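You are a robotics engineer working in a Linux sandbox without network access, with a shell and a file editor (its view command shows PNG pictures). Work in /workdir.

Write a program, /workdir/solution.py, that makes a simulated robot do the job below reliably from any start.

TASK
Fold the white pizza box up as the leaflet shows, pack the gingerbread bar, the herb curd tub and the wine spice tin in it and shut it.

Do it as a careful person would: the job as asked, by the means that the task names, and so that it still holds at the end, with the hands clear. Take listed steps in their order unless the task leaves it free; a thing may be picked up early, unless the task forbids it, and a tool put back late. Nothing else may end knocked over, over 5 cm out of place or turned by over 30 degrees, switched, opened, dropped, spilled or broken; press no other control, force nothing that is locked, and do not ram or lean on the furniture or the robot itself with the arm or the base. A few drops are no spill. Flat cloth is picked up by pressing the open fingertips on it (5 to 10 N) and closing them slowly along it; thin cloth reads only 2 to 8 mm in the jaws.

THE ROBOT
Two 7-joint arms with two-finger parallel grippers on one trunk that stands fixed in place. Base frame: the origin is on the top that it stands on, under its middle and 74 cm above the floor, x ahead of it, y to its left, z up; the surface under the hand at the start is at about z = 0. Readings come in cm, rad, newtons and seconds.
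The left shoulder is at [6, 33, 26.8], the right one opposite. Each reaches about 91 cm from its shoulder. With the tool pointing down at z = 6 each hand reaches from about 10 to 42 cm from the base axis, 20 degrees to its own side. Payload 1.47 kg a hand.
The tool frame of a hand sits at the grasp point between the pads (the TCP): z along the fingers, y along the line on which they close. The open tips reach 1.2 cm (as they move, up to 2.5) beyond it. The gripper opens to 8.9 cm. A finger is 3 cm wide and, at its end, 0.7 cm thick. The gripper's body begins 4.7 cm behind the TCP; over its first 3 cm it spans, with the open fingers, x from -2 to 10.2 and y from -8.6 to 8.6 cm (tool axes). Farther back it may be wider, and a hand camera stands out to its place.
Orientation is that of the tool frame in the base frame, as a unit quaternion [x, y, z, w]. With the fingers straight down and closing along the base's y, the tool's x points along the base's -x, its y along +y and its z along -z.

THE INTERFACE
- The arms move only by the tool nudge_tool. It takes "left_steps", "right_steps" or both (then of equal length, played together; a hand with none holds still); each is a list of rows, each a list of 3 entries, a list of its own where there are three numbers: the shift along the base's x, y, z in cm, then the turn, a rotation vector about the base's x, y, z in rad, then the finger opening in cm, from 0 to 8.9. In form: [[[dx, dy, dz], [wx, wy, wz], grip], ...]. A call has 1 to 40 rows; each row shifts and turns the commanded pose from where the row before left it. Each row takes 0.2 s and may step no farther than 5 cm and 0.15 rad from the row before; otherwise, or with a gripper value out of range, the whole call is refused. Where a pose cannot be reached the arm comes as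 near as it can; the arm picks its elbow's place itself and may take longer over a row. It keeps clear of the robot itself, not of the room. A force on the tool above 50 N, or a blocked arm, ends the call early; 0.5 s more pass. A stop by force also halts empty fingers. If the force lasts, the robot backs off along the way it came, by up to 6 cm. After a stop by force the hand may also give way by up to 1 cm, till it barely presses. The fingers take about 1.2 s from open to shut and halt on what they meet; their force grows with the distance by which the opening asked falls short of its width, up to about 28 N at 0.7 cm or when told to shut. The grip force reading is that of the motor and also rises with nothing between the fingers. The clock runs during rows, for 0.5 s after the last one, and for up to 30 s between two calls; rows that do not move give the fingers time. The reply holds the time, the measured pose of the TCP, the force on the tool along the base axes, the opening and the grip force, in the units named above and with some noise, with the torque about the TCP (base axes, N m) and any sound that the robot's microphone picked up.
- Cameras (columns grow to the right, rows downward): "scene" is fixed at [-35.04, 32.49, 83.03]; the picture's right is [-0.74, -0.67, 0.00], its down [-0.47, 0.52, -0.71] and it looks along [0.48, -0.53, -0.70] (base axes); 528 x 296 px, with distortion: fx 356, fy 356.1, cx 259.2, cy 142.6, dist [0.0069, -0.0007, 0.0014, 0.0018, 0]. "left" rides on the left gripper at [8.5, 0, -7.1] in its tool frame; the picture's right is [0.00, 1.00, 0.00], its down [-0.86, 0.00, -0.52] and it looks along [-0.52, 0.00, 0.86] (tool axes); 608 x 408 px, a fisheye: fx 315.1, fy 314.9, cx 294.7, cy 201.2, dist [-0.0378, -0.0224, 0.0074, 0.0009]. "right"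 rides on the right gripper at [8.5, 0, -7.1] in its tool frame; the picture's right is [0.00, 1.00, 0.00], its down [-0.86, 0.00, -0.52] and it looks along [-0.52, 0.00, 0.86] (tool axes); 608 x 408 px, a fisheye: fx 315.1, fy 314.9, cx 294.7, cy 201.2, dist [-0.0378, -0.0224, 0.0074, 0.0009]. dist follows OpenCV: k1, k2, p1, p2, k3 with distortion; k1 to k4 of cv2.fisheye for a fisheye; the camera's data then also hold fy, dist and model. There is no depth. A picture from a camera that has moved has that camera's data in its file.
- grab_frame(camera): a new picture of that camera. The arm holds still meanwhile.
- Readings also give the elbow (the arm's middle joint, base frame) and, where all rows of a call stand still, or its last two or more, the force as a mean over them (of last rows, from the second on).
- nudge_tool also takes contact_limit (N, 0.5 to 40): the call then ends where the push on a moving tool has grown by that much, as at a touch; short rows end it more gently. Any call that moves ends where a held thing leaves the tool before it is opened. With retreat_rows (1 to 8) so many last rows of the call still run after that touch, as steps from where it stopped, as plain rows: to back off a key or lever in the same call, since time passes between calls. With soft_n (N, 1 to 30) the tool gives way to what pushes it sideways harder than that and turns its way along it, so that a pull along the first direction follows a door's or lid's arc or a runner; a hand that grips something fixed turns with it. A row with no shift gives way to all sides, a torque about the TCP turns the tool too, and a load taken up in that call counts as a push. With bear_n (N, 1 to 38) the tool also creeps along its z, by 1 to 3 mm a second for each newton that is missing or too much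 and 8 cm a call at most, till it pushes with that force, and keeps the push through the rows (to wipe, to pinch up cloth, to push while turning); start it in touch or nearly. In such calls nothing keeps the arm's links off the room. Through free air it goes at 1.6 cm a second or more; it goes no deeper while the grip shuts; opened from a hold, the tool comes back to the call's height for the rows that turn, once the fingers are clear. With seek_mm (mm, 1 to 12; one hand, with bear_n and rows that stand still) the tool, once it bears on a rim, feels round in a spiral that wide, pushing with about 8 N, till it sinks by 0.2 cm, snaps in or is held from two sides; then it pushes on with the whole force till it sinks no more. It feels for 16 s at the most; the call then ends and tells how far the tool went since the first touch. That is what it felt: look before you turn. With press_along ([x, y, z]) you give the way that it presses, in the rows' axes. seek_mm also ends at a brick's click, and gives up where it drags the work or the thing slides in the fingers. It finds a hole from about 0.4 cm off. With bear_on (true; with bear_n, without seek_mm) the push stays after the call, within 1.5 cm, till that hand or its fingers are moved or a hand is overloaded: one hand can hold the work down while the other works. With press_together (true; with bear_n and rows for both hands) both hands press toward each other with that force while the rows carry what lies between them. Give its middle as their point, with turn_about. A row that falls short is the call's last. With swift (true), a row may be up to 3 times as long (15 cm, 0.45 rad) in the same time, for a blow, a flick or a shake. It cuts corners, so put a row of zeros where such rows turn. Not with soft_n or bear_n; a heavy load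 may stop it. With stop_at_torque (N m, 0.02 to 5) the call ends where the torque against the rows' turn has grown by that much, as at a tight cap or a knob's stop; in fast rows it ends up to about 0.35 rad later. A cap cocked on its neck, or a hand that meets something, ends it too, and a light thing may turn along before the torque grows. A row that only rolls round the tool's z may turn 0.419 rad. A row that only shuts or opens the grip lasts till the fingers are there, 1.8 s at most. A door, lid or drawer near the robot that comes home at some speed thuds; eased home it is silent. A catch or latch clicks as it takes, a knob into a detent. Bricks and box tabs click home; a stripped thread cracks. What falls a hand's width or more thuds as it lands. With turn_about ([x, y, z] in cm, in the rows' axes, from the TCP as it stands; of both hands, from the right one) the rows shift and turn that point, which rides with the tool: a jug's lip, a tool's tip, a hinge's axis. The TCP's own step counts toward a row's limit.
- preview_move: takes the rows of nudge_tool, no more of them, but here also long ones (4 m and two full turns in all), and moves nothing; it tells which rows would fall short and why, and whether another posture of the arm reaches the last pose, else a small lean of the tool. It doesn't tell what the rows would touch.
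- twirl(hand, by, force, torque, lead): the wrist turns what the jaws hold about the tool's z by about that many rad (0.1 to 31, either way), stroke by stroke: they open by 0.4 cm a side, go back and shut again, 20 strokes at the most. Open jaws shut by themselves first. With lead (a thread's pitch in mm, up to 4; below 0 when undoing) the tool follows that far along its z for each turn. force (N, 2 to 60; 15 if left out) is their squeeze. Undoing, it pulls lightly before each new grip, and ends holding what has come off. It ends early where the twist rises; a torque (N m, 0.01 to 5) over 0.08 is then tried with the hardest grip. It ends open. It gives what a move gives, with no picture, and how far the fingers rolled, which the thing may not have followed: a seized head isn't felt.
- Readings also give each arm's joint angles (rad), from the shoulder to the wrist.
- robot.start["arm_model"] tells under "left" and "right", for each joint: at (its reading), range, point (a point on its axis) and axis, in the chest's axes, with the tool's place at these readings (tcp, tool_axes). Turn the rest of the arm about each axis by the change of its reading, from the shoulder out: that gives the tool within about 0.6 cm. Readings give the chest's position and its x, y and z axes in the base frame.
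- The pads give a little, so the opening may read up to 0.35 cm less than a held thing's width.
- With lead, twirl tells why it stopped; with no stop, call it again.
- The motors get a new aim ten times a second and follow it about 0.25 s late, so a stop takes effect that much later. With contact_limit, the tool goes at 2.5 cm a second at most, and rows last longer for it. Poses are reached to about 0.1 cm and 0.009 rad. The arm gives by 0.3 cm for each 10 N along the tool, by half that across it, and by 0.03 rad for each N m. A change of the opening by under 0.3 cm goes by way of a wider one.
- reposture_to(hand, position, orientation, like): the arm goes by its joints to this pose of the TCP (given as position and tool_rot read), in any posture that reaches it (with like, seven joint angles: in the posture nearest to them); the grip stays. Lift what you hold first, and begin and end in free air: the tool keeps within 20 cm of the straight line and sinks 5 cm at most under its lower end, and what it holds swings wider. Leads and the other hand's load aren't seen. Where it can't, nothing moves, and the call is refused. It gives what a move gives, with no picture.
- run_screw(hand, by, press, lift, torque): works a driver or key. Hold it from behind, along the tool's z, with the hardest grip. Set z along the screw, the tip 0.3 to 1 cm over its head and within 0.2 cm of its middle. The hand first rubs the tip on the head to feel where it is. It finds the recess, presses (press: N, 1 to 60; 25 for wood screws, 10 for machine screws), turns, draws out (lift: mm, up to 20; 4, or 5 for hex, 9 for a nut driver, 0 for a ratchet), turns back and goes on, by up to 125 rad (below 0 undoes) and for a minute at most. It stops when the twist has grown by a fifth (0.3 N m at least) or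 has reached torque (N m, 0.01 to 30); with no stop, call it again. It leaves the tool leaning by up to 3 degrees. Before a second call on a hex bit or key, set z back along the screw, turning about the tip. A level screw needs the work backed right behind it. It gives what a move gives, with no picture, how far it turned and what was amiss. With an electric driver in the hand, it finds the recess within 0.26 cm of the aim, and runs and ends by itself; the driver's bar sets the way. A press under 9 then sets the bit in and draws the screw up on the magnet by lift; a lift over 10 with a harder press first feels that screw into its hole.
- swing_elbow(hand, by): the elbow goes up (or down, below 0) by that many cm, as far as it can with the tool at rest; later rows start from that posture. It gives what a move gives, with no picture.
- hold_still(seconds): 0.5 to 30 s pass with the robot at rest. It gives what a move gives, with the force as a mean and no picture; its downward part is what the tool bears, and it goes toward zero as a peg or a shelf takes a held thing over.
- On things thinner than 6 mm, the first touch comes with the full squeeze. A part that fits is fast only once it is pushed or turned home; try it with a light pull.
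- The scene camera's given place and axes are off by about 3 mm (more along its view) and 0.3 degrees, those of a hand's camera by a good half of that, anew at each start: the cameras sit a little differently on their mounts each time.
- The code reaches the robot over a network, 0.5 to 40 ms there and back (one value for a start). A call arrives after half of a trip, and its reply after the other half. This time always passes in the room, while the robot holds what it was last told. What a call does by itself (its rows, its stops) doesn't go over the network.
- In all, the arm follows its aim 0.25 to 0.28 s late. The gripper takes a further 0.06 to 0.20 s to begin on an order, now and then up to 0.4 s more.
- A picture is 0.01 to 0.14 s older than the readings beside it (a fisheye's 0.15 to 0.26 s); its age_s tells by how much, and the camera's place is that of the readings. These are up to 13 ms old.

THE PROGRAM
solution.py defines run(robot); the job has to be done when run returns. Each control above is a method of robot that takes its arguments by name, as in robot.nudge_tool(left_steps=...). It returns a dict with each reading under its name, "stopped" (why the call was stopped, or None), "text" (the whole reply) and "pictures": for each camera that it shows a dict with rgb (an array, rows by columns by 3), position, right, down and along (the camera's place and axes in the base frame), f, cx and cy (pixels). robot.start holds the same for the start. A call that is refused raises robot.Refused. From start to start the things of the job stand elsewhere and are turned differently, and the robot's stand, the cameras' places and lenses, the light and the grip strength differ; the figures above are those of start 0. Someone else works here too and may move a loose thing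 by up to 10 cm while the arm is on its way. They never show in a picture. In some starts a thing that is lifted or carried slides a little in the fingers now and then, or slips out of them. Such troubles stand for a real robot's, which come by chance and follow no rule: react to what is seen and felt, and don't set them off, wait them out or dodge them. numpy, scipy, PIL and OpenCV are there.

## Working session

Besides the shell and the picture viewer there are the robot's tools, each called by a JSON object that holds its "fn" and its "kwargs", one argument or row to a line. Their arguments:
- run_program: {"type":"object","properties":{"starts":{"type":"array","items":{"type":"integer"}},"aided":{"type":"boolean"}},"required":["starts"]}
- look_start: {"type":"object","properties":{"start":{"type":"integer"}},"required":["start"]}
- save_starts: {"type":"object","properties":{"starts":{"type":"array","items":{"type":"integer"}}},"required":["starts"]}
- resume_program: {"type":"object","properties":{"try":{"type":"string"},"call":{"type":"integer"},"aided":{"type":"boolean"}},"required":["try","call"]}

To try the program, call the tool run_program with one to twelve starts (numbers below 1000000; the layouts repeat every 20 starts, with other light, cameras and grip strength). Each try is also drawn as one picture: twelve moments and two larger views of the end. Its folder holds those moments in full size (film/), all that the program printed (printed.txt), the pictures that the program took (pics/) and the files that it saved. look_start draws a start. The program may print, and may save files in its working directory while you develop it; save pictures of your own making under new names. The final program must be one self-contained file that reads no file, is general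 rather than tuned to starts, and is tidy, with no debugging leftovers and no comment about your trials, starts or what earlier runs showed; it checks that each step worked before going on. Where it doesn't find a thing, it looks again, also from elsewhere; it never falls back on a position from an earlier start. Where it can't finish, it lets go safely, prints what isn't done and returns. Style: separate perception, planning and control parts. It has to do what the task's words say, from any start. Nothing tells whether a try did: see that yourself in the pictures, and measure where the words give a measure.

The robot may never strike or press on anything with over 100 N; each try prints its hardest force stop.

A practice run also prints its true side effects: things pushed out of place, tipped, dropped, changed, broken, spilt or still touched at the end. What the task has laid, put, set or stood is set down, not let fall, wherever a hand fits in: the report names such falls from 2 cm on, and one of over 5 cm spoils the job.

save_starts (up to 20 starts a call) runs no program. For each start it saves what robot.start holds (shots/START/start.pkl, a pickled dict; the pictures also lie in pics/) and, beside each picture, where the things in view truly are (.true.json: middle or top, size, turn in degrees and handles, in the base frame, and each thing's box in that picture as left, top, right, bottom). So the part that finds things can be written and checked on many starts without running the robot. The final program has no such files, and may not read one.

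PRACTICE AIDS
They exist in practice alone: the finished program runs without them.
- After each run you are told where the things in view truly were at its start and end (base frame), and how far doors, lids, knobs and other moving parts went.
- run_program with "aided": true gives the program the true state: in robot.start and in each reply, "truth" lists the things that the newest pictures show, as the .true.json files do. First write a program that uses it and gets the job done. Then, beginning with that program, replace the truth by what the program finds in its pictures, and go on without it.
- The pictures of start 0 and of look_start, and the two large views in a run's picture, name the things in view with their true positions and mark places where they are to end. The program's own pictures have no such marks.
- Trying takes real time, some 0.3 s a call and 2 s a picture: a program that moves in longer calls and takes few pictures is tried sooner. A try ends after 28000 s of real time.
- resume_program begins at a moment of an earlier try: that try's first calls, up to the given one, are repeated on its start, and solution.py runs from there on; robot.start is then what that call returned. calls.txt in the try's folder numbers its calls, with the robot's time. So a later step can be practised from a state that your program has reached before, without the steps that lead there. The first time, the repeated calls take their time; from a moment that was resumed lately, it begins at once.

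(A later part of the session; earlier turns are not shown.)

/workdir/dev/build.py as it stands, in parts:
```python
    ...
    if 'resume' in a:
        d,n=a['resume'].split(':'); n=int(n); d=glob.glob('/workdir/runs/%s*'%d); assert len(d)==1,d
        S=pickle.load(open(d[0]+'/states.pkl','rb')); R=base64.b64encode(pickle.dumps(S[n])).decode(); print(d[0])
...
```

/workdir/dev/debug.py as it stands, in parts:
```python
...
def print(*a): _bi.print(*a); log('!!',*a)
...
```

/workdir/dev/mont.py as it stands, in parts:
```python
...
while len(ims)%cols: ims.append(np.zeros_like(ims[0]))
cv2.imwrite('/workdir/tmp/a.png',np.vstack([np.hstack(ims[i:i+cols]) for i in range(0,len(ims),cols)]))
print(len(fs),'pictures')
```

```bash
cd /workdir; for d in runs/057*; do echo $d; cat $d/log.txt | grep -v " cast .* c[0-3]\.[0-9] $" | cut -c1-170 | sed 's/  */ /g; s/\[ /[/g'; done
```

```text
runs/057_start1
#13 saw [16.4 -8. 186. ] moved [-0.1 0.5 0. ] err [-0.2 0.4 0. ]
#13 == lift the left side t16
#41 saw [16.5 -8.4 186.1] moved [0.1 -0.4 0.1] err [-0.1 0. 0.1] LS=18(19)
#41 == fold up the left side t90
#67 saw [16.7 -8.5 186. ] moved [0.2 -0.1 -0.1] err [-0.1 -0.1 0. ] LS=95(92) LFE=-38(-40) LBE=-44(-40)
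#67 == lift the right side t138
#67 slide L:SideGrip to [26. -8. 180.] c0.0+0.5 
#85 saw [26.1 -7.8 180. ] moved [0.1 0.2 0. ] err [0.1 0.2 0. ]
#114 saw [25.8 -7.9 180. ] moved [-0.3 -0.1 0. ] err [0.1 0.1 0. ] RS=20(18)
#114 == fold up the right side t206
#141 saw [25.3 -8. 179.6] moved [-0.5 -0. -0.4] err [0. 0.1 -0.4] RS=91(90?) RFE=-40(-38) RBE=-38(-38?)
#141 == fold in the left front ear t256
#161 saw [25.3 -7.9 179.8] moved [-0.1 0.1 0.1] err [-0. 0.1 -0.2] LS=90(87) LFE=82(85)
#161 NOT felt right
#161 == fold in the left front ear t289
#180 saw [25.3 -7.9 179.8] moved [0. 0. 0.] err [-0. 0.1 -0.2] LS=90(86?) LFE=81(88)
#180 NOT felt right
#180 == fold in the left front ear t323
#180 slide L:SideGrip to [22. -4. 150.] c0.6+1.3 
#198 saw [21.7 -3.6 149.8] moved [-0.3 0.4 -0.2] err [-0.1 0.3 -0.2] LFE=81(88)
#217 saw [21.9 -3.5 150. ] moved [0.2 0.1 0.2] err [0.1 0.4 0. ] LS=91(88) LFE=82(89)
#217 NOT felt right
#217 == fold in the left front ear t383
#237 saw [21.9 -3.6 150. ] moved [0. -0. 0.] err [0.1 0.3 0. ] LS=88(86) LFE=81(90)
#237 NOT felt right
#237 == fold in the left front ear t416
#237 slide L:SideGrip to [24. -8. 165.] c0.0+2.9 
#255 saw [23.9 -8. 165.1] moved [-0.1 0. 0.1] err [0.1 0.3 0.1] LFE=81(90)
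#274 saw [23.8 -8.1 165.1] moved [-0.2 -0.1 0. ] err [-0.1 0.2 0.1] LS=90(88) LFE=82(91)
#274 == fold in the right front ear t475
#274 slide L:SideGrip to [28. -4. 165.] c0.0+0.9 
#292 saw [27.7 -3.8 165. ] moved [-0.3 0.2 0. ] err [-0.1 0.3 0. ] LFE=82(91)
#313 saw [27.9 -3.7 165.5] moved [0.2 0.1 0.5] err [0.1 0.4 0.5] LFE=82(91) RS=91(86) RFE=86(84)
#313 == fold in the left back ear t538
#332 saw [27.8 -3.8 165. ] moved [-0.1 -0.1 -0.5] err [-0. 0.3 0. ] LS=89(87) LFE=82(91) LBE=85(84)
#332 == fold in the right back ear t575
#352 saw [28. -3.8 165.5] moved [0.2 0. 0.5] err [0.2 0.5 0.5] LFE=82(91) RS=89(85) RBE=50(85)
#352 NOT felt right
#352 == fold in the right back ear t612
#352 slide R:SideGrip to [32. 16. 165.] c2.0+0.6 ['wine spice tin']
#360 confirm [-0.1 -0.6 -0.6]
#360 carry wine spice tin left 75 -12 c1.1 [33.3 20. 0. ] to [50. 35.6] err [-0.1 0.1 19. ]
#374 saw [28. -3.8 165.5] moved [0. 0. 0.] err [0.2 0.5 0.5] LFE=82(91) RBE=50(85)
#386 slide R:SideGrip to [32. 16. 165.] c0.0+0.4 
#416 !! Could not fold in the right back ear, as the box does not look as it should.
#434 !! Stopped, as the box does not look as it should. Not done: folding the right back ear, rolling the front wall, folding the back wall, folding the flap, folding the
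#434 END cpu 102 real 885 LS=87 LFE=91 LBE=84 RS=90 RFE=84 RBE=85
runs/057_start3
#13 saw [15.5 2.9 175. ] moved [-0. 0.1 0.2] err [-0. 0.4 0. ]
#13 == lift the left side t15
#40 saw [15.6 2.8 174.5] moved [0.1 -0.1 -0.5] err [0.2 0.2 -0.5] LS=25(19)
#40 == fold up the left side t92
#65 saw [15.5 2.7 174.5] moved [-0.1 -0.1 0. ] err [0. 0.2 -0.5] LS=91(90) LFE=-39(-38) LBE=-34(-38)
#65 == lift the right side t140
#65 slide R:SideGrip to [22. 0. 165.] c0.3+0.9 
#84 saw [21.9 -0.1 164.9] moved [-0.1 -0.1 -0.1] err [0. 0.2 -0.1]
#113 saw [21.8 0.1 165. ] moved [-0.1 0.1 0.1] err [0.1 0.2 0. ] RS=13(18)
#113 == fold up the right side t214
#113 slide L:SideGrip to [22. -4. 150.] c0.2+3.2 
#131 saw [22. -4. 149.9] moved [0. -0. -0.1] err [0.1 0. -0.1]
#156 saw [21.8 -3.9 149.2] moved [-0.2 0.1 -0.6] err [0.1 0.1 0.2] RS=118(90) RFE=1(-39) RBE=2(-39)
#156 == fold in the left front ear t277
#175 saw [21.8 -3.9 149.2] moved [0. 0. 0.] err [0.1 0.1 0.2] LS=86(84) LFE=84(83) RS=118(90) RFE=1(-39)
#175 NOT felt right
#175 == fold in the left front ear t313
#194 saw [21.8 -3.9 149.2] moved [0. -0. 0.] err [0.1 0.1 0.2] LS=84(83) LFE=81(87) RS=118(90) RFE=1(-39) RBE=2(-39)
#194 NOT felt right
#194 == fold in the left front ear t346
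#194 slide L:SideGrip to [22. 0. 165.] c0.1+1.1 
#212 saw [22. 0.2 164.6] moved [0. 0.2 -0.4] err [0. 0.2 -0.4] LFE=81(87) RS=118(90) RFE=1(-39)
#232 saw [22.1 0.2 164.6] moved [0.1 0. 0. ] err [0.1 0.1 -0.4] LS=87(86) LFE=82(90) RS=118(90) RFE=1(-39)
#232 NOT felt right
#232 == fold in the left front ear t398
#251 saw [22.1 0.2 164.6] moved [0. 0. 0.] err [0.1 0.1 -0.4] LS=86(85) LFE=82(92) RS=118(90) RFE=1(-39)
#251 NOT felt right
#251 == fold in the left front ear t430
#251 slide L:SideGrip to [20. 0. 180.] c0.0+0.9 
#269 saw [19.8 0.3 180. ] moved [-0.2 0.3 0. ] err [-0.2 0.4 0. ] LFE=82(92) RS=118(90) RFE=1(-39)
#288 saw [20. 0.1 179.5] moved [0.3 -0.2 -0.5] err [0. 0.1 -0.5] LS=88(86) LFE=82(92) RS=118(90) RFE=1(-39)
#288 == fold in the right front ear t484
#288 slide L:SideGrip to [26. -4. 165.] c0.5+2.3 
#306 saw [26. -3.9 165. ] moved [0. 0. 0.] err [0.1 0.3 0. ] LFE=82(92) RS=118(90) RFE=1(-39) RBE=2(-39)
#317 !! Could not fold in the right front ear, as stopped in row 9 (left hand): the force on the tool changed by as much as was asked; the commanded pose now lies on the 
#325 saw [25.8 -3.9 165.1] moved [-0.2 0.1 0.1] err [-0.1 0.4 0.1] LFE=82(92) RS=118(82) RFE=82(-32)
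#325 NOT felt right
#325 == fold in the right front ear t539
#345 saw [25.8 -4. 165.4] moved [0. -0.1 0.2] err [-0.2 0.1 0.4] LFE=82(92) RS=118(82) RFE=82(-32)
#345 == fold in the left back ear t576
#365 saw [26. -4. 164.9] moved [0.2 0. -0.5] err [0. 0.1 -0.1] LS=88(86?) LFE=82(92) LBE=83(83) RS=118(82) RFE=82(-32)
#365 NOT felt right
#365 == fold in the left back ear t612
#385 saw [26. -4.1 165.1] moved [0. -0.1 0.2] err [0. 0. 0.1] LS=87(85) LFE=82(92) LBE=84(87) RS=118(82) RFE=82(-32)
#385 == fold in the right back ear t645
#385 slide L:SideGrip to [24. 4. 180.] c2.0+3.4 ['wine spice tin']
#393 carry wine spice tin left 45 12 c1.2 [31.3 21.9 0. ] to [30.4 48. ] err [0. 0. 53.]
#406 saw [26.1 -4. 165. ] moved [0.1 0.1 -0.1] err [0.1 0.1 0. ] LFE=82(92) RS=118(82) RFE=82(-32) RBE=2(-38)
#418 slide L:SideGrip to [24. 4. 180.] c0.0+1.4 
#437 saw [23.7 4.1 180.5] moved [-0.3 0.1 0.5] err [-0.3 0.2 0.5] LFE=82(92) RS=118(82) RFE=82(-32) RBE=2(-38)
#448 !! Could not fold in the right back ear, as stopped in row 9 (right hand): the force on the tool changed by as much as was asked; the commanded pose now lies on the 
#456 saw [23.8 4.2 180. ] moved [0.1 0.2 -0.5] err [-0.2 0.4 0. ] LFE=82(92) RS=118(82) RFE=82(-32) RBE=82(-36)
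#456 NOT felt right
#456 == fold in the right back ear t743
#476 saw [23.8 4.2 180. ] moved [0. 0. 0.] err [-0.2 0.5 0. ] LFE=82(92) RS=116(82) RFE=82(-32) RBE=82(-36)
#476 == lift the front wall t775
#505 saw [23.8 4.1 180.5] moved [0.1 -0.1 0.5] err [-0.3 0.3 0.5] FW=0(1) WT=2(3) IW=-0(13) LFE=82(92) RS=116(82) RFE=82(-32) RBE=82(-37)
#505 == lift the front wall t821
#550 !! Could not lift the front wall, as the finger does not find the edge of the card.
#559 saw [23.8 4. 180.8] moved [0. -0.1 0.2] err [-0.3 0.2 0.8] FW=-2(1) WT=4(4) IW=0(15) LFE=82(92) RS=116(82) RFE=82(-32) RBE=82(-37)
#559 NOT felt right
#559 == lift the front wall t898
#559 slide R:SideGrip to [28. 24. 165.] c0.2+0.1 
#578 saw [27.6 24.1 165.4] moved [-0.4 0.1 0.4] err [-0.2 0.4 0.4] LFE=82(92) RS=116(82) RFE=82(-44)
#627 !! Could not lift the front wall, as the finger does not find the edge of the card.
#636 saw [27.4 23.9 165.4] moved [-0.2 -0.3 0. ] err [-0.3 0.4 0.4] FW=-3(0) WT=12(4) IW=16(15) LFE=82(91) RS=116(83) RFE=82(-42)
#636 NOT felt right
#636 == roll the front wall into its slots t1008
#676 !! Stopped, as the box does not look as it should. Not done: rolling the front wall, folding the back wall, folding the flap, folding the left wing, folding the righ
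#676 END cpu 131 real 1336 FW=51 WT=42 IW=63 LS=90 LFE=89 LBE=87 RS=85
```

```bash
cd /workdir; ls runs/057_start3/pics | grep png | tr '\n' ' ' | cut -c1-700; python3 - <<'EOF'
import cv2,numpy as np,glob
def P(r,n):
    f=glob.glob(f'runs/057_start{r}/pics/{n:03d}_*.png'); return cv2.imread(f[0]) if f else None
import os
fs=sorted(glob.glob('runs/057_start3/pics/*.png')); print(len(fs))
EOF
grep -n "gra" runs/057_start3/calls.txt | sed -n 1,12p; cat runs/057_start3/pics/$(ls runs/057_start3/pics | grep json | sed -n 12p) | cut -c1-600
```

```text
000_left.png 000_right.png 000_scene.png 006_left.png 007_right.png 008_scene.png 013_left.png 014_right.png 015_scene.png 023_left.png 024_right.png 025_scene.png 047_left.png 048_right.png 049_scene.png 057_left.png 058_right.png 059_scene.png 078_left.png 079_right.png 080_scene.png 086_left.png 087_right.png 088_scene.png 100_left.png 101_right.png 102_scene.png 108_left.png 109_right.png 110_scene.png 133_left.png 134_right.png 135_scene.png 139_left.png 140_right.png 141_scene.png 152_left.png 153_right.png 154_scene.png 159_left.png 160_right.png 161_scene.png 179_left.png 180_right.png 181_scene.png 185_left.png 186_right.png 187_scene.png 199_left.png 200_right.png 201_scene.png 205
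184
5:5 6.5 s grab_frame
6:6 6.5 s grab_frame
7:7 6.6 s grab_frame
11:11 14.8 s grab_frame
12:12 14.8 s grab_frame
13:13 14.8 s grab_frame
19:19 57.6 s grab_frame
20:20 57.6 s grab_frame
21:21 57.6 s grab_frame
38:38 91.6 s grab_frame
39:39 91.6 s grab_frame
40:40 91.6 s grab_frame
{"position": [-7.3, 20.04, 103.26], "right": [-0.4519, -0.8921, 0.0], "down": [-0.8199, 0.4153, -0.3939], "along": [0.3514, -0.178, -0.9191], "f": 358.4, "cx": 259.2, "cy": 142.6, "fy": 358.5, "dist": [0.0069, -0.0007, 0.0014, 0.0018, 0], "model": "radial", "age_s": 0.085}
```

```bash
cd /workdir; grep -E "^[0-9]+ [0-9]+s|Error|Trace" tmp/mk.txt | sort -n
```

```text
0 133s v0 >18,-8,195(1) peelR1 sideR0 >24,-4,180(0) peelL1 sideR5 earL1 earL1 >24,0,165(1) earR1 earR3 peelL1 hR:46,24(2) rontL2 >24,0,180(0) lidR0 lidR1 lidR0 >22,4,255(0) wingL0 wingR0 >22,8,270(0) pkR1 gR:26,7(3) pkL3 hR:19,4(3) >34,24,285(0) >34,24,285(0) >34,24,285(0) >34,24,285(0) >34,24,285(0) >34,24,285(0) FAIL the wine spice tin does not get into the box
1 96s v0 peelR1 sideR1 >26,-8,180(0) peelL1 sideL3 earL2 earL1 >28,-4,165(0) earR2 earR2 peelL2 rontL2 >26,-8,180(0) lidR0 lidR1 lidR0 >22,4,255(0) wingL0 wingR0 pkR1 gR:26,2(3) pkR3 hR:18,1(3) pkR2 wL:20,7(2) lidL1 flapL1 lidL0
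2 87s v3 >18,-12,150(0) peelR3 sideR2 wR:46,24(1) >26,16,165(1) peelR0 sideR0 earL0 >24,-8,165(1) earL2 >24,4,165(0) earR1 >28,12,165(0) earR0 peelL0 rontL2 lidR2 lidR2 lidR1 >20,8,255(0) wingL0 wingR0 >22,-8,375(0) pkR1 gR:20,-3(5) >24,4,360(0) pkL4 hR:27,1(3) >28,11,435(0) pkL2 wL:29,8(2) lidR2 flapL3 lidR0
3 116s v7 peelL1 sideR2 >22,-12,150(0) peelR1 sideL2 >20,0,180(0) earL1 earL3 earR1 earR3 >18,0,150(0) peelL1 rontL3 >22,4,180(0) lidR0 lidR2 lidR1 wingR0 >24,-12,270(0) wingR0 pkR1 gR:28,-12(3) pkR4 hR:21,-15(3) pkL3 wL:21,-8(2) lidL1 flapL0 lidR0
4 140s v0 >28,0,165(1) peelL1 sideL0 peelR1 sideR0 earL0 earL2 >28,8,165(0) earR1 earR0 peelL0 rontL2 lidR1 lidR2 lidR1 >26,8,255(0) wingL0 wingR0 >28,4,240(0) pkR1 pkR1 pkR1 pkR1 pkR1 pkR1 FAIL the gingerbread bar does not get into the box
5 67s v1 >20,8,165(1) peelL1 sideL0 >24,8,165(0) peelR1 sideR0 earL1 >34,24,135(0) earL1 earR0 earR1 peelL0 rontL1 >20,4,180(0) lidR0 lidR2 lidR1 >30,24,285(1) wingL0 wingL0 pkR1 gR:34,25(5) pkL4 hL:28,20(3) pkR3 wR:26,26(3) lidL0 flapR1 lidR0
6 73s v2 gR:26,-52(2) peelL0 sideL0 >24,4,180(0) peelR1 sideL2 earL1 >26,-4,180(0) earL1 >24,4,180(0) earR1 earR1 peelL3 rontL3 lidR0 lidR2 lidR1 >20,8,270(0) wingL0 wingR0 pkR1 gR:24,8(3) pkR3 hR:17,4(2) pkL3 wL:17,11(4) lidL2 flapL1 lidL0
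7 84s v1 peelR1 >20,-12,165(2) sideR1 >24,-12,180(0) peelL0 sideL1 hL:50,28(1) >32,12,135(0) earL1 earL2 earR0 earR0 peelL0 rontL2 >32,12,165(2) lidR0 lidR1 lidR1 >20,-8,270(0) wingL0 wingR0 pkR1 gR:24,-8(3) pkL2 hL:17,-11(2) pkR3 wR:17,-4(2) lidL2 flapR1 lidR0
8 78s v3 >12,-8,165(1) peelL2 sideL3 hL:46,28(1) wL:38,52(1) >24,16,165(0) peelR1 sideR1 earL1 >30,8,135(0) earL3 >26,8,135(0) earR1 earR1 peelL0 rontL2 >24,4,165(1) lidR6 lidR2 lidR2 >26,20,285(1) wingL0 wingL0 >26,16,300(0) pkR1 gR:30,18(5) >28,20,255(0) pkL4 hL:24,17(7) pkL4 wL:26,23(3) lidL1 flapR2 lidL0
9 85s v1 >16,-8,165(1) peelR2 sideR3 peelR7 wL:42,36(1) >24,12,165(1) sideR1 earL2 >20,-4,165(0) earL3 >24,12,150(1) earR2 earR1 peelL0 rontL2 >20,4,180(4) lidR2 lidR3 lidR1 >18,16,255(0) wingL0 wingR4 >16,8,285(0) pkR4 >16,0,285(0) pkR4 pkR4 pkR4 pkR4 pkR4 FAIL the gingerbread bar does not get into the box
10 168s v0 peelR3 sideL1 >26,0,150(0) peelR3 sideR2 wL:50,40(1) >34,20,135(0) earL0 earL1 earR0 earR0 peelL0 rontL2 >26,8,165(0) lidR2 >34,28,150(0) lidR5 lidR1 wingR1 >34,20,195(0) wingR1 >34,20,90(0) pkR1 pkR1 pkR1 pkR1 pkR1 pkR1 FAIL the gingerbread bar does not get into the box
11 75s v1 peelR2 sideR2 hL:50,28(1) >28,11,165(0) peelR1 sideR0 earL0 >26,-4,165(0) earL1 >28,8,150(0) earR1 earR0 peelL0 rontL1 >22,4,180(0) lidR1 lidR3 lidR1 >24,16,255(0) wingL0 wingR1 pkR1 gR:28,14(4) pkL3 hL:20,13(5) pkR3 wR:22,19(3) lidL1 flapR1 lidR0
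12 85s v0 peelR1 sideR4 >22,-8,165(0) peelR3 sideR3 earL4 earL2 >26,8,165(0) earR1 earR3 peelL0 rontL2 lidR1 lidR2 lidR2 >32,24,270(1) wingL0 wingL0 pkR1 gR:36,24(3) pkR2 hR:29,20(2) pkR2 wR:29,27(2) lidL0 flapR0 lidR0
13 60s v0 peelL1 sideL2 >24,12,165(0) peelR1 sideR2 >20,0,180(0) earL1 earL3 earR1 earR3 >30,28,150(1) peelL0 rontL1 >20,4,180(0) lidR0 lidR2 lidR1 wingR1 >20,-8,270(0) wingR0 pkR1 gR:24,-8(4) pkR5 hR:17,-11(3) pkL2 wL:17,-4(2) lidL3 flapR1 lidR0
14 68s v1 peelR1 sideR3 >22,-12,180(0) peelL1 sideR5 hR:42,28(1) >20,-4,195(0) earL1 >22,0,180(0) earL3 earR1 earR3 >26,-20,180(0) peelL2 rontL2 lidR2 lidR1 lidR0 >18,-12,285(0) wingL1 wingR0 pkR1 gR:22,-10(4) pkL2 hL:16,-15(4) pkL2 wL:14,-9(2) lidL2 flapR4 lidL0
15 77s v2 >12,-12,165(1) peelL2 sideL4 hR:42,28(1) wL:50,24(1) >22,4,165(0) peelR0 >24,8,150(0) sideR0 earL0 >20,-4,165(1) earL3 >26,4,135(1) earR1 earR1 peelL0 rontL2 >20,4,180(4) lidR2 lidR3 lidR1 >18,8,255(0) wingL0 wingR1 >26,20,285(0) pkR1 gR:30,21(4) >28,20,195(0) >28,20,195(0) >28,20,195(0) >28,20,195(0) >28,20,195(0) >28,20,195(0) FAIL the herb curd tub does not get into the box
16 54s v2 peelR38 >18,12,150(26) sideR6 hL:50,52(1) wL:30,60(1) >32,28,120(3) peelL8 sideL4 >26,24,165(0) earL1 >30,28,135(0) earL3 earR0 >26,20,150(1) earR53 >26,20,150(0) earR53 >26,20,150(0) earR53 >26,20,150(0) earR53 >26,20,150(0) earR53 >26,20,150(0) earR53 >22,16,165(0) >22,16,165(0) >22,16,165(0) >22,16,165(0) FAIL folding the right back ear does not succeed
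17 65s v1 peelR4 sideR3 peelR1 gR:26,-52(3) >22,-4,180(0) sideR4 earL1 earL1 earR1 >24,4,180(0) earR1 peelL3 rontL3 lidR0 lidR2 lidR1 >20,8,270(0) wingL0 wingR1 pkR6 gR:24,8(7) pkR3 hR:17,4(2) pkL3 wL:17,11(3) lidL2 flapL1 lidL0
18 57s v2 >16,4,180(1) peelL1 sideL1 >22,8,180(0) peelR2 wL:42,48(1) >24,16,165(3) sideR4 >24,20,165(0) earL1 >20,0,180(1) earL3 earR1 earR3 >20,8,165(0) peelL3 rontL3 >22,12,180(0) lidR1 >18,4,180(0) lidR2 lidR1 wingR1 >20,-12,270(0) wingR0 pkR1 gR:24,-12(5) pkL3 hL:17,-15(2) pkL2 wL:17,-8(2) lidL5 flapR3 lidL0
19 82s v1 >18,-8,165(1) peelR1 sideL1 hL:50,32(1) >30,12,150(0) peelR1 sideR0 earL0 >22,-4,165(1) earL2 earR3 >28,12,165(0) earR0 peelL0 rontL2 lidR2 lidR2 lidR1 >30,20,285(0) wingL0 wingL0 pkR1 gR:34,21(3) >32,20,270(0) pkL18 hL:29,16(4) pkR2 wR:29,23(2) lidL1 flapR0 lidR0
```

```bash
cd /workdir; cat > dev/pic.py <<'EOF'
"""pic.py RUN scale cols CALL[l|r|s]... : pictures of the last snap before each call, cropped about the picture's middle"""
import sys,glob,cv2,numpy as np
run=glob.glob('/workdir/runs/%s*'%sys.argv[1])[0]; sc=float(sys.argv[2]); cols=int(sys.argv[3])
calls=[int(l.split()[0]) for l in open(run+'/calls.txt') if 'grab_frame' in l]
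fs=[f for f in sorted(glob.glob(run+'/pics/*.png'),key=lambda f:int(f.split('/')[-1].split('_')[0])) if '/000_' not in f]
calls=calls[-len(fs):]
ims=[]
for a in sys.argv[4:]:
    n=int(a.rstrip('lrsF')); cams=[c for c in a if c in 'lrs'] or ['l','r']
    for c in cams:
        k,f=[(k,f) for k,f in zip(calls,fs) if k<=n and f.split('_')[-1][0]==c][-1]
        im=cv2.imread(f)
        im=cv2.resize(im,(608,408)) if c=='s' else im
        if 'F' not in a: im=im[20:320,130:480]
        im=cv2.resize(im,None,fx=sc,fy=sc,interpolation=cv2.INTER_CUBIC); cv2.putText(im,'%d%s'%(k,c),(4,16),0,.5,(0,255,255),1); ims.append(im)
while len(ims)%cols: ims.append(np.zeros_like(ims[0]))
cv2.imwrite('/workdir/tmp/a.png',np.vstack([np.hstack(ims[i:i+cols]) for i in range(0,len(ims),cols)]))
EOF
python3 dev/pic.py 057_start3 1.3 4 156 325 505 676
```

```text
(no output)
```

View /workdir/tmp/a.png

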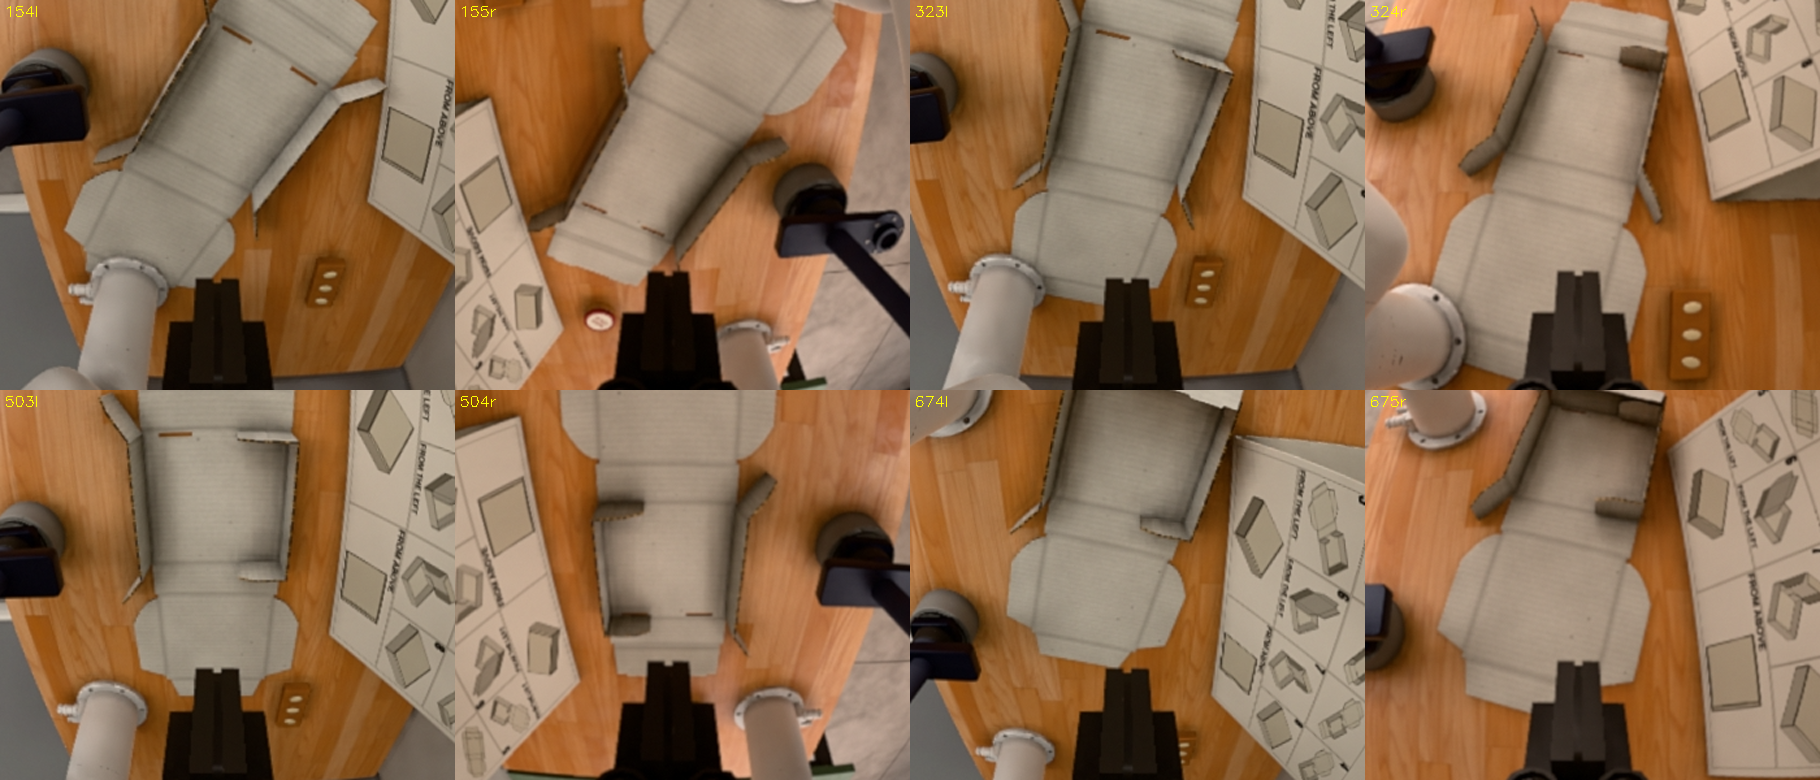

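```bash
cd /workdir; grep -v -E "^[0-9]+ [0-9]+s" tmp/mk.txt | cut -c1-330 | head -50
```

```text
 carry 0 wine spice tin 114 Pick(cost=(44.631378820074794), hand='right', turn=(240), pitch=24) npicks 1 [40.4 10.4 288. ] box [22. 8. 270.] to [19.7 12.1 3.2] strain 0.0 ok True j7 [-1.4 -1. -0.6 -0.2 -0.2] leaf 7.9(2, 0) wall 19.7(0, 1) mast 6.2(24, 25) ped 6.2(24, 20) box -1.5 other 167.5 wrist 39.2 load 0.0 goods []
Could not pack the wine spice tin, as there is no room for it.
 carry 2 herb curd tub 100 Pick(cost=(1.9134497704328646), hand='left', turn=(255), pitch=-12) npicks 1 [2.7 11.5 141. ] box [22. -8. 375.] to [26.1 -9.3 3.2] strain 0.8 ok True j7 [2.6 1.1 -1. -2.2 -2. ] leaf 6.0(15, 8) wall 22.0(17, 20) mast 0.5(1, 20) ped 6.8(5, 23) box -2.7 other 179.5 wrist 18.2 load 0.0 goods [22.0]
 carry 2 herb curd tub 100 Pick(cost=(1.9134497704328646), hand='left', turn=(255), pitch=-12) npicks 1 [2.7 11.5 141. ] box [22. -8. 15.] to [26.1 -9.3 3.2] strain 0.8 ok True j7 [2.6 1.1 -1. -2.2 -2. ] leaf 6.0(15, 8) wall 22.0(17, 20) mast 0.5(1, 20) ped 6.8(5, 23) box -2.7 other 179.5 wrist 18.2 load 0.0 goods [22.0]
 carry 2 herb curd tub 119 Pick(cost=(10.421553625429308), hand='left', turn=(75), pitch=12) npicks 1 [2.7 11.5 141. ] box [28. 12. 75.] to [31.2 14.9 3.2] strain 2.0 ok True j7 [-0.5 -0.4 0.3 1.4 1.5] leaf 6.7(24, 9) wall 17.1(13, 18) mast 0.6(0, 18) ped 4.1(3, 23) box -3.0 other 175.2 wrist 15.2 load 0.0 goods [8.2]
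 carry 2 herb curd tub 97 Pick(cost=(7.284085048683962), hand='left', turn=(75), pitch=12) npicks 1 [2.7 11.5 141. ] box [28. 12. 60.] to [31.5 13.4 3.2] strain 1.0 ok True j7 [-0.5 -1.1 -1.2 -1.1 -1.1] leaf 4.1(18, 8) wall 21.7(18, 8) mast 0.6(0, 18) ped 5.9(3, 23) box -2.5 other 175.2 wrist 17.2 load 0.0 goods [12.4]
 carry 2 herb curd tub 172 Pick(cost=(30.96715280484431), hand='left', turn=(15), pitch=24) npicks 1 [2.7 11.5 141. ] box [26. 12. 90.] to [28.3 14.6 3.2] strain 25.3 ok True j7 [-1. -0.6 -0.4 -0.3 -0.5] leaf 8.5(24, 8) wall 26.3(24, 8) mast 2.6(0, 8) ped 1.5(2, 23) box -3.1 other 178.0 wrist 13.0 load 0.0 goods [14.5]
 carry 2 herb curd tub 195 Pick(cost=(41.142932962795925), hand='left', turn=(75), pitch=24) npicks 1 [2.7 11.5 141. ] box [24. 4. 45.] to [27.4 4.2 3.2] strain 1.3 ok True j7 [-0.4 -0.5 -0.7 -0.8 -0.8] leaf 9.2(24, 0) wall 30.2(24, 8) mast -0.4(0, 18) ped 5.3(10, 23) box -3.3 other 172.7 wrist 16.6 load 0.0 goods [22.6]
 carry 2 herb curd tub 163 Pick(cost=(30.165065478051133), hand='left', turn=(15), pitch=24) npicks 1 [2.7 11.5 141. ] box [22. -4. 30.] to [26.6 -4. 3.2] strain 25.3 ok True j7 [-1. -0.6 0. 0.9 1. ] leaf 4.4(24, 18) wall 21.9(24, 20) mast 0.5(7, 18) ped 1.5(2, 23) box -3.1 other 178.0 wrist 13.0 load 0.0 goods [14.8]
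 carry 2 herb curd tub 153 Pick(cost=(30.253760267038764), hand='left', turn=(15), pitch=24) npicks 1 [2.7 11.5 141. ] box [26. 4. 90.] to [28.3 6.6 3.2] strain 24.6 ok True j7 [-1. -0.6 -0.4 -0.3 -0.4] leaf 7.6(24, 8) wall 26.3(24, 8) mast 1.3(14, 18) ped 2.1(2, 23) box -2.9 other 178.0 wrist 13.6 load 0.0 goods [19.2]
 carry 2 herb curd tub 163 Pick(cost=(66.56746890858301), hand='left', turn=(75), pitch=12) npicks 1 [2.7 11.5 141. ] box [16. -4. 15.] to [19.4 -5.5 3.2] strain 1.4 ok True j7 [-0.6 -1.3 -1.6 -1.6 -1.3] leaf 3.7(14, 0) wall 24.2(14, 17) mast 1.4(2, 18) ped 5.1(3, 23) box -2.8 other 177.0 wrist 16.3 load 0.0 goods [13.3]
 carry 2 herb curd tub 191 Pick(cost=(54.86301269085002), hand='left', turn=(15), pitch=24) npicks 1 [2.7 11.5 141. ] box [24. 4. 60.] to [28. 6.3 3.2] strain 25.0 ok True j7 [-1. -0.4 0.2 1.2 1.2] leaf 7.9(24, 9) wall 24.2(24, 20) mast 0.7(7, 18) ped 1.8(2, 23) box -3.2 other 177.7 wrist 13.3 load 0.0 goods [13.4]
Could not pack the gingerbread bar, as there is no room to carry the gingerbread bar.
 carry 8 herb curd tub 93 Pick(cost=(1.6332880589621515), hand='left', turn=(45), pitch=24) npicks 1 [46. 28. -0.] box [26. 16. 300.] to [26. 11.4 3.2] strain 0.0 ok True j7 [0.5 0.4 0.1 -0.2 -0.1] leaf 1.1(18, 18) wall 1.0(7, 20) mast 15.4(24, 9) ped 16.8(24, 24) box -2.4 other 193.2 wrist 32.4 load 0.0 goods [16.6]
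 carry 8 herb curd tub 138 Pick(cost=(35.07672429958217), hand='left', turn=(30), pitch=24) npicks 1 [46. 28. -0.] box [26. 20. 285.] to [24.8 15.5 3.2] strain 0.0 ok True j7 [0.4 0.2 -0.1 -0.4 -0.3] leaf 2.9(18, 18) wall 0.7(5, 20) mast 15.7(24, 9) ped 13.5(24, 24) box -2.7 other 194.8 wrist 27.6 load 0.0 goods [16.7]
 lift the left side [14.2 15.1 163. ] lying [0.5, 0.5]
 right Peel tip[-11.6 4.5 0.2] cam[0. -1. 0.] own 0.0 box 2.3(k2 b1) c [4.2 0. 0.7 4.2] leaf 5.6 mast 10.6 ped 15.8 tab 3.5 j5 [0.1 0.2 0.2 0.1] j6 [0.8 0.5 0.6 0.8] j7 [-0.3 -0.3 -0.2 -0.3] 
 left Press tip[3. 3.6 0.5] cam[1. 0. -0.1] own 0.2 box 9.6(k1 b0) c [26.8 32.6] leaf 21.7 mast 5.8 ped 0.5 tab 4.2 j5 [-0.2 -0.3] j6 [0.9 0.4] j7 [-1.8 -1.7] 
 hands 1.3 arms 1.1 ((2), (8)) ((1), (17))
 slide 25.9 [[14.2 15.1 163. ]
 [16.1 13.6 156.5]
 [18. 12. 150. ]] lying [0.5 0.4 0.4 0.3 0.3 0.3 0.3 0.3 0.3 0.3 0.3 0.3 0.3]
 slide [14.2 15.1 163. ] lying [0.5]
 right Press tip[-5. -16. 0.3] cam[-1. 0. 0.] own 0.0 box 2.4(k1 b3) c [0. 0.] leaf 9.2 mast 6.9 ped 5.1 tab 4.0 j5 [0. 0.] j6 [1.1 0.9] j7 [1.6 1.6] 
 left Press tip[10.5 6. 0.3] cam[1. 0. 0.] own 0.0 box 16.7(k1 b17) c [3. 25.8] leaf 28.5 mast 2.5 ped 1.8 tab 4.0 j5 [-0. -0.] j6 [0.9 0.4] j7 [-1.7 -1.7] 
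 hands 17.4 arms 2.4 ((0), (23)) ((1), (21))
 slide [16.1 13.6 156.5] lying [0.3]
 right Press tip[-5. -16. 0.3] cam[-1. 0. 0.] own 0.0 box 2.4(k1 b3) c [0. 0.] leaf 5.7 mast 8.7 ped 9.2 tab 4.0 j5 [0. 0.] j6 [1. 0.9] j7 [1.6 1.6] 
 left Press tip[10.5 6. 0.3] cam[1. 0. 0.] own 0.0 box 16.7(k1 b17) c [3. 25.8] leaf 27.0 mast 2.7 ped 1.8 tab 4.0 j5 [-0. -0.] j6 [0.9 0.4] j7 [-1.9 -1.9] 
 hands 17.4 arms 4.8 ((0), (23)) ((0), (22))
 slide [18. 12. 150.] lying [0.3]
 right Press tip[-5. -16. 0.3] cam[-1. 0. 0.] own 0.0 box 2.4(k1 b3) c [0. 0.] leaf 2.5 mast 10.4 ped 13.2 tab 4.0 j5 [0. 0.] j6 [1. 0.8] j7 [1.7 1.7] 
 left Press tip[10.5 6. 0.3] cam[1. 0. 0.] own 0.0 box 16.7(k1 b17) c [2.9 25.7] leaf 25.3 mast 3.2 ped 1.9 tab 4.0 j5 [-0. -0.] j6 [0.9 0.4] j7 [-2.1 -2.1] 
 hands 17.4 arms 6.7 ((0), (23)) ((0), (22))
 fold in the right back ear [26. 20. 150.] lying [0.5]
 right EarFold tip[12.3 9.2 1.2] cam[1. 0. 0.] own 0.0 box 5.8(k2 b5) c [16.9 12.8 5.4 2. 7.9] leaf 15.7 mast 1.8 ped 1.9 tab 4.9 j5 [0. 0. 0. 0. 0.] j6 [0.8 0.6 0.6 0.7 0.8] j7 [-1.1 -1.1 -1.3 -1.3 -1.3] 
 left Press tip[0. -6.5 0.3] cam[0. -1. 0.] own 0.0 box 1.3(k1 b6) c [0.9 2.6] leaf 7.3 mast 18.5 ped 5.1 tab 4.0 j5 [-0. -0.] j6 [0.8 0.4] j7 [1.4 1.4] 
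 hands 2.3 arms -0.1 ((1), (20)) ((1), (30))
Could not fold in the right back ear, as there is no room for it.
Could not pack the herb curd tub, as there is no room for it.
 carry 19 herb curd tub 146 Pick(cost=(15.589406869831208), hand='left', turn=(45), pitch=24) npicks 1 [50. 32. -0.] box [30. 20. 285.] to [28.8 15.5 3.2] strain 0.0 ok True j7 [0.5 0.1 -0.3 -0.6 -0.4] leaf 12.1(24, 18) wall 0.6(0, 20) mast 18.3(13, 30) ped 13.8(21, 24) box -3.1 other 197.3 wrist 28.4 load 0.0 goods [6.9]
 pack the herb curd tub [32. 20. 270.] lying [0.0]
 left Berthing tip[3.1 -2.3 1. ] cam[0.9 0. -0.4] own 15.6 box -0.2(k1 b7) c [0. 0.] leaf 11.4 mast 19.6 ped 13.9 tab 4.3 j5 [-0.3 -0.4] j6 [1. 0.8] j7 [-0.5 -0.4] 
```

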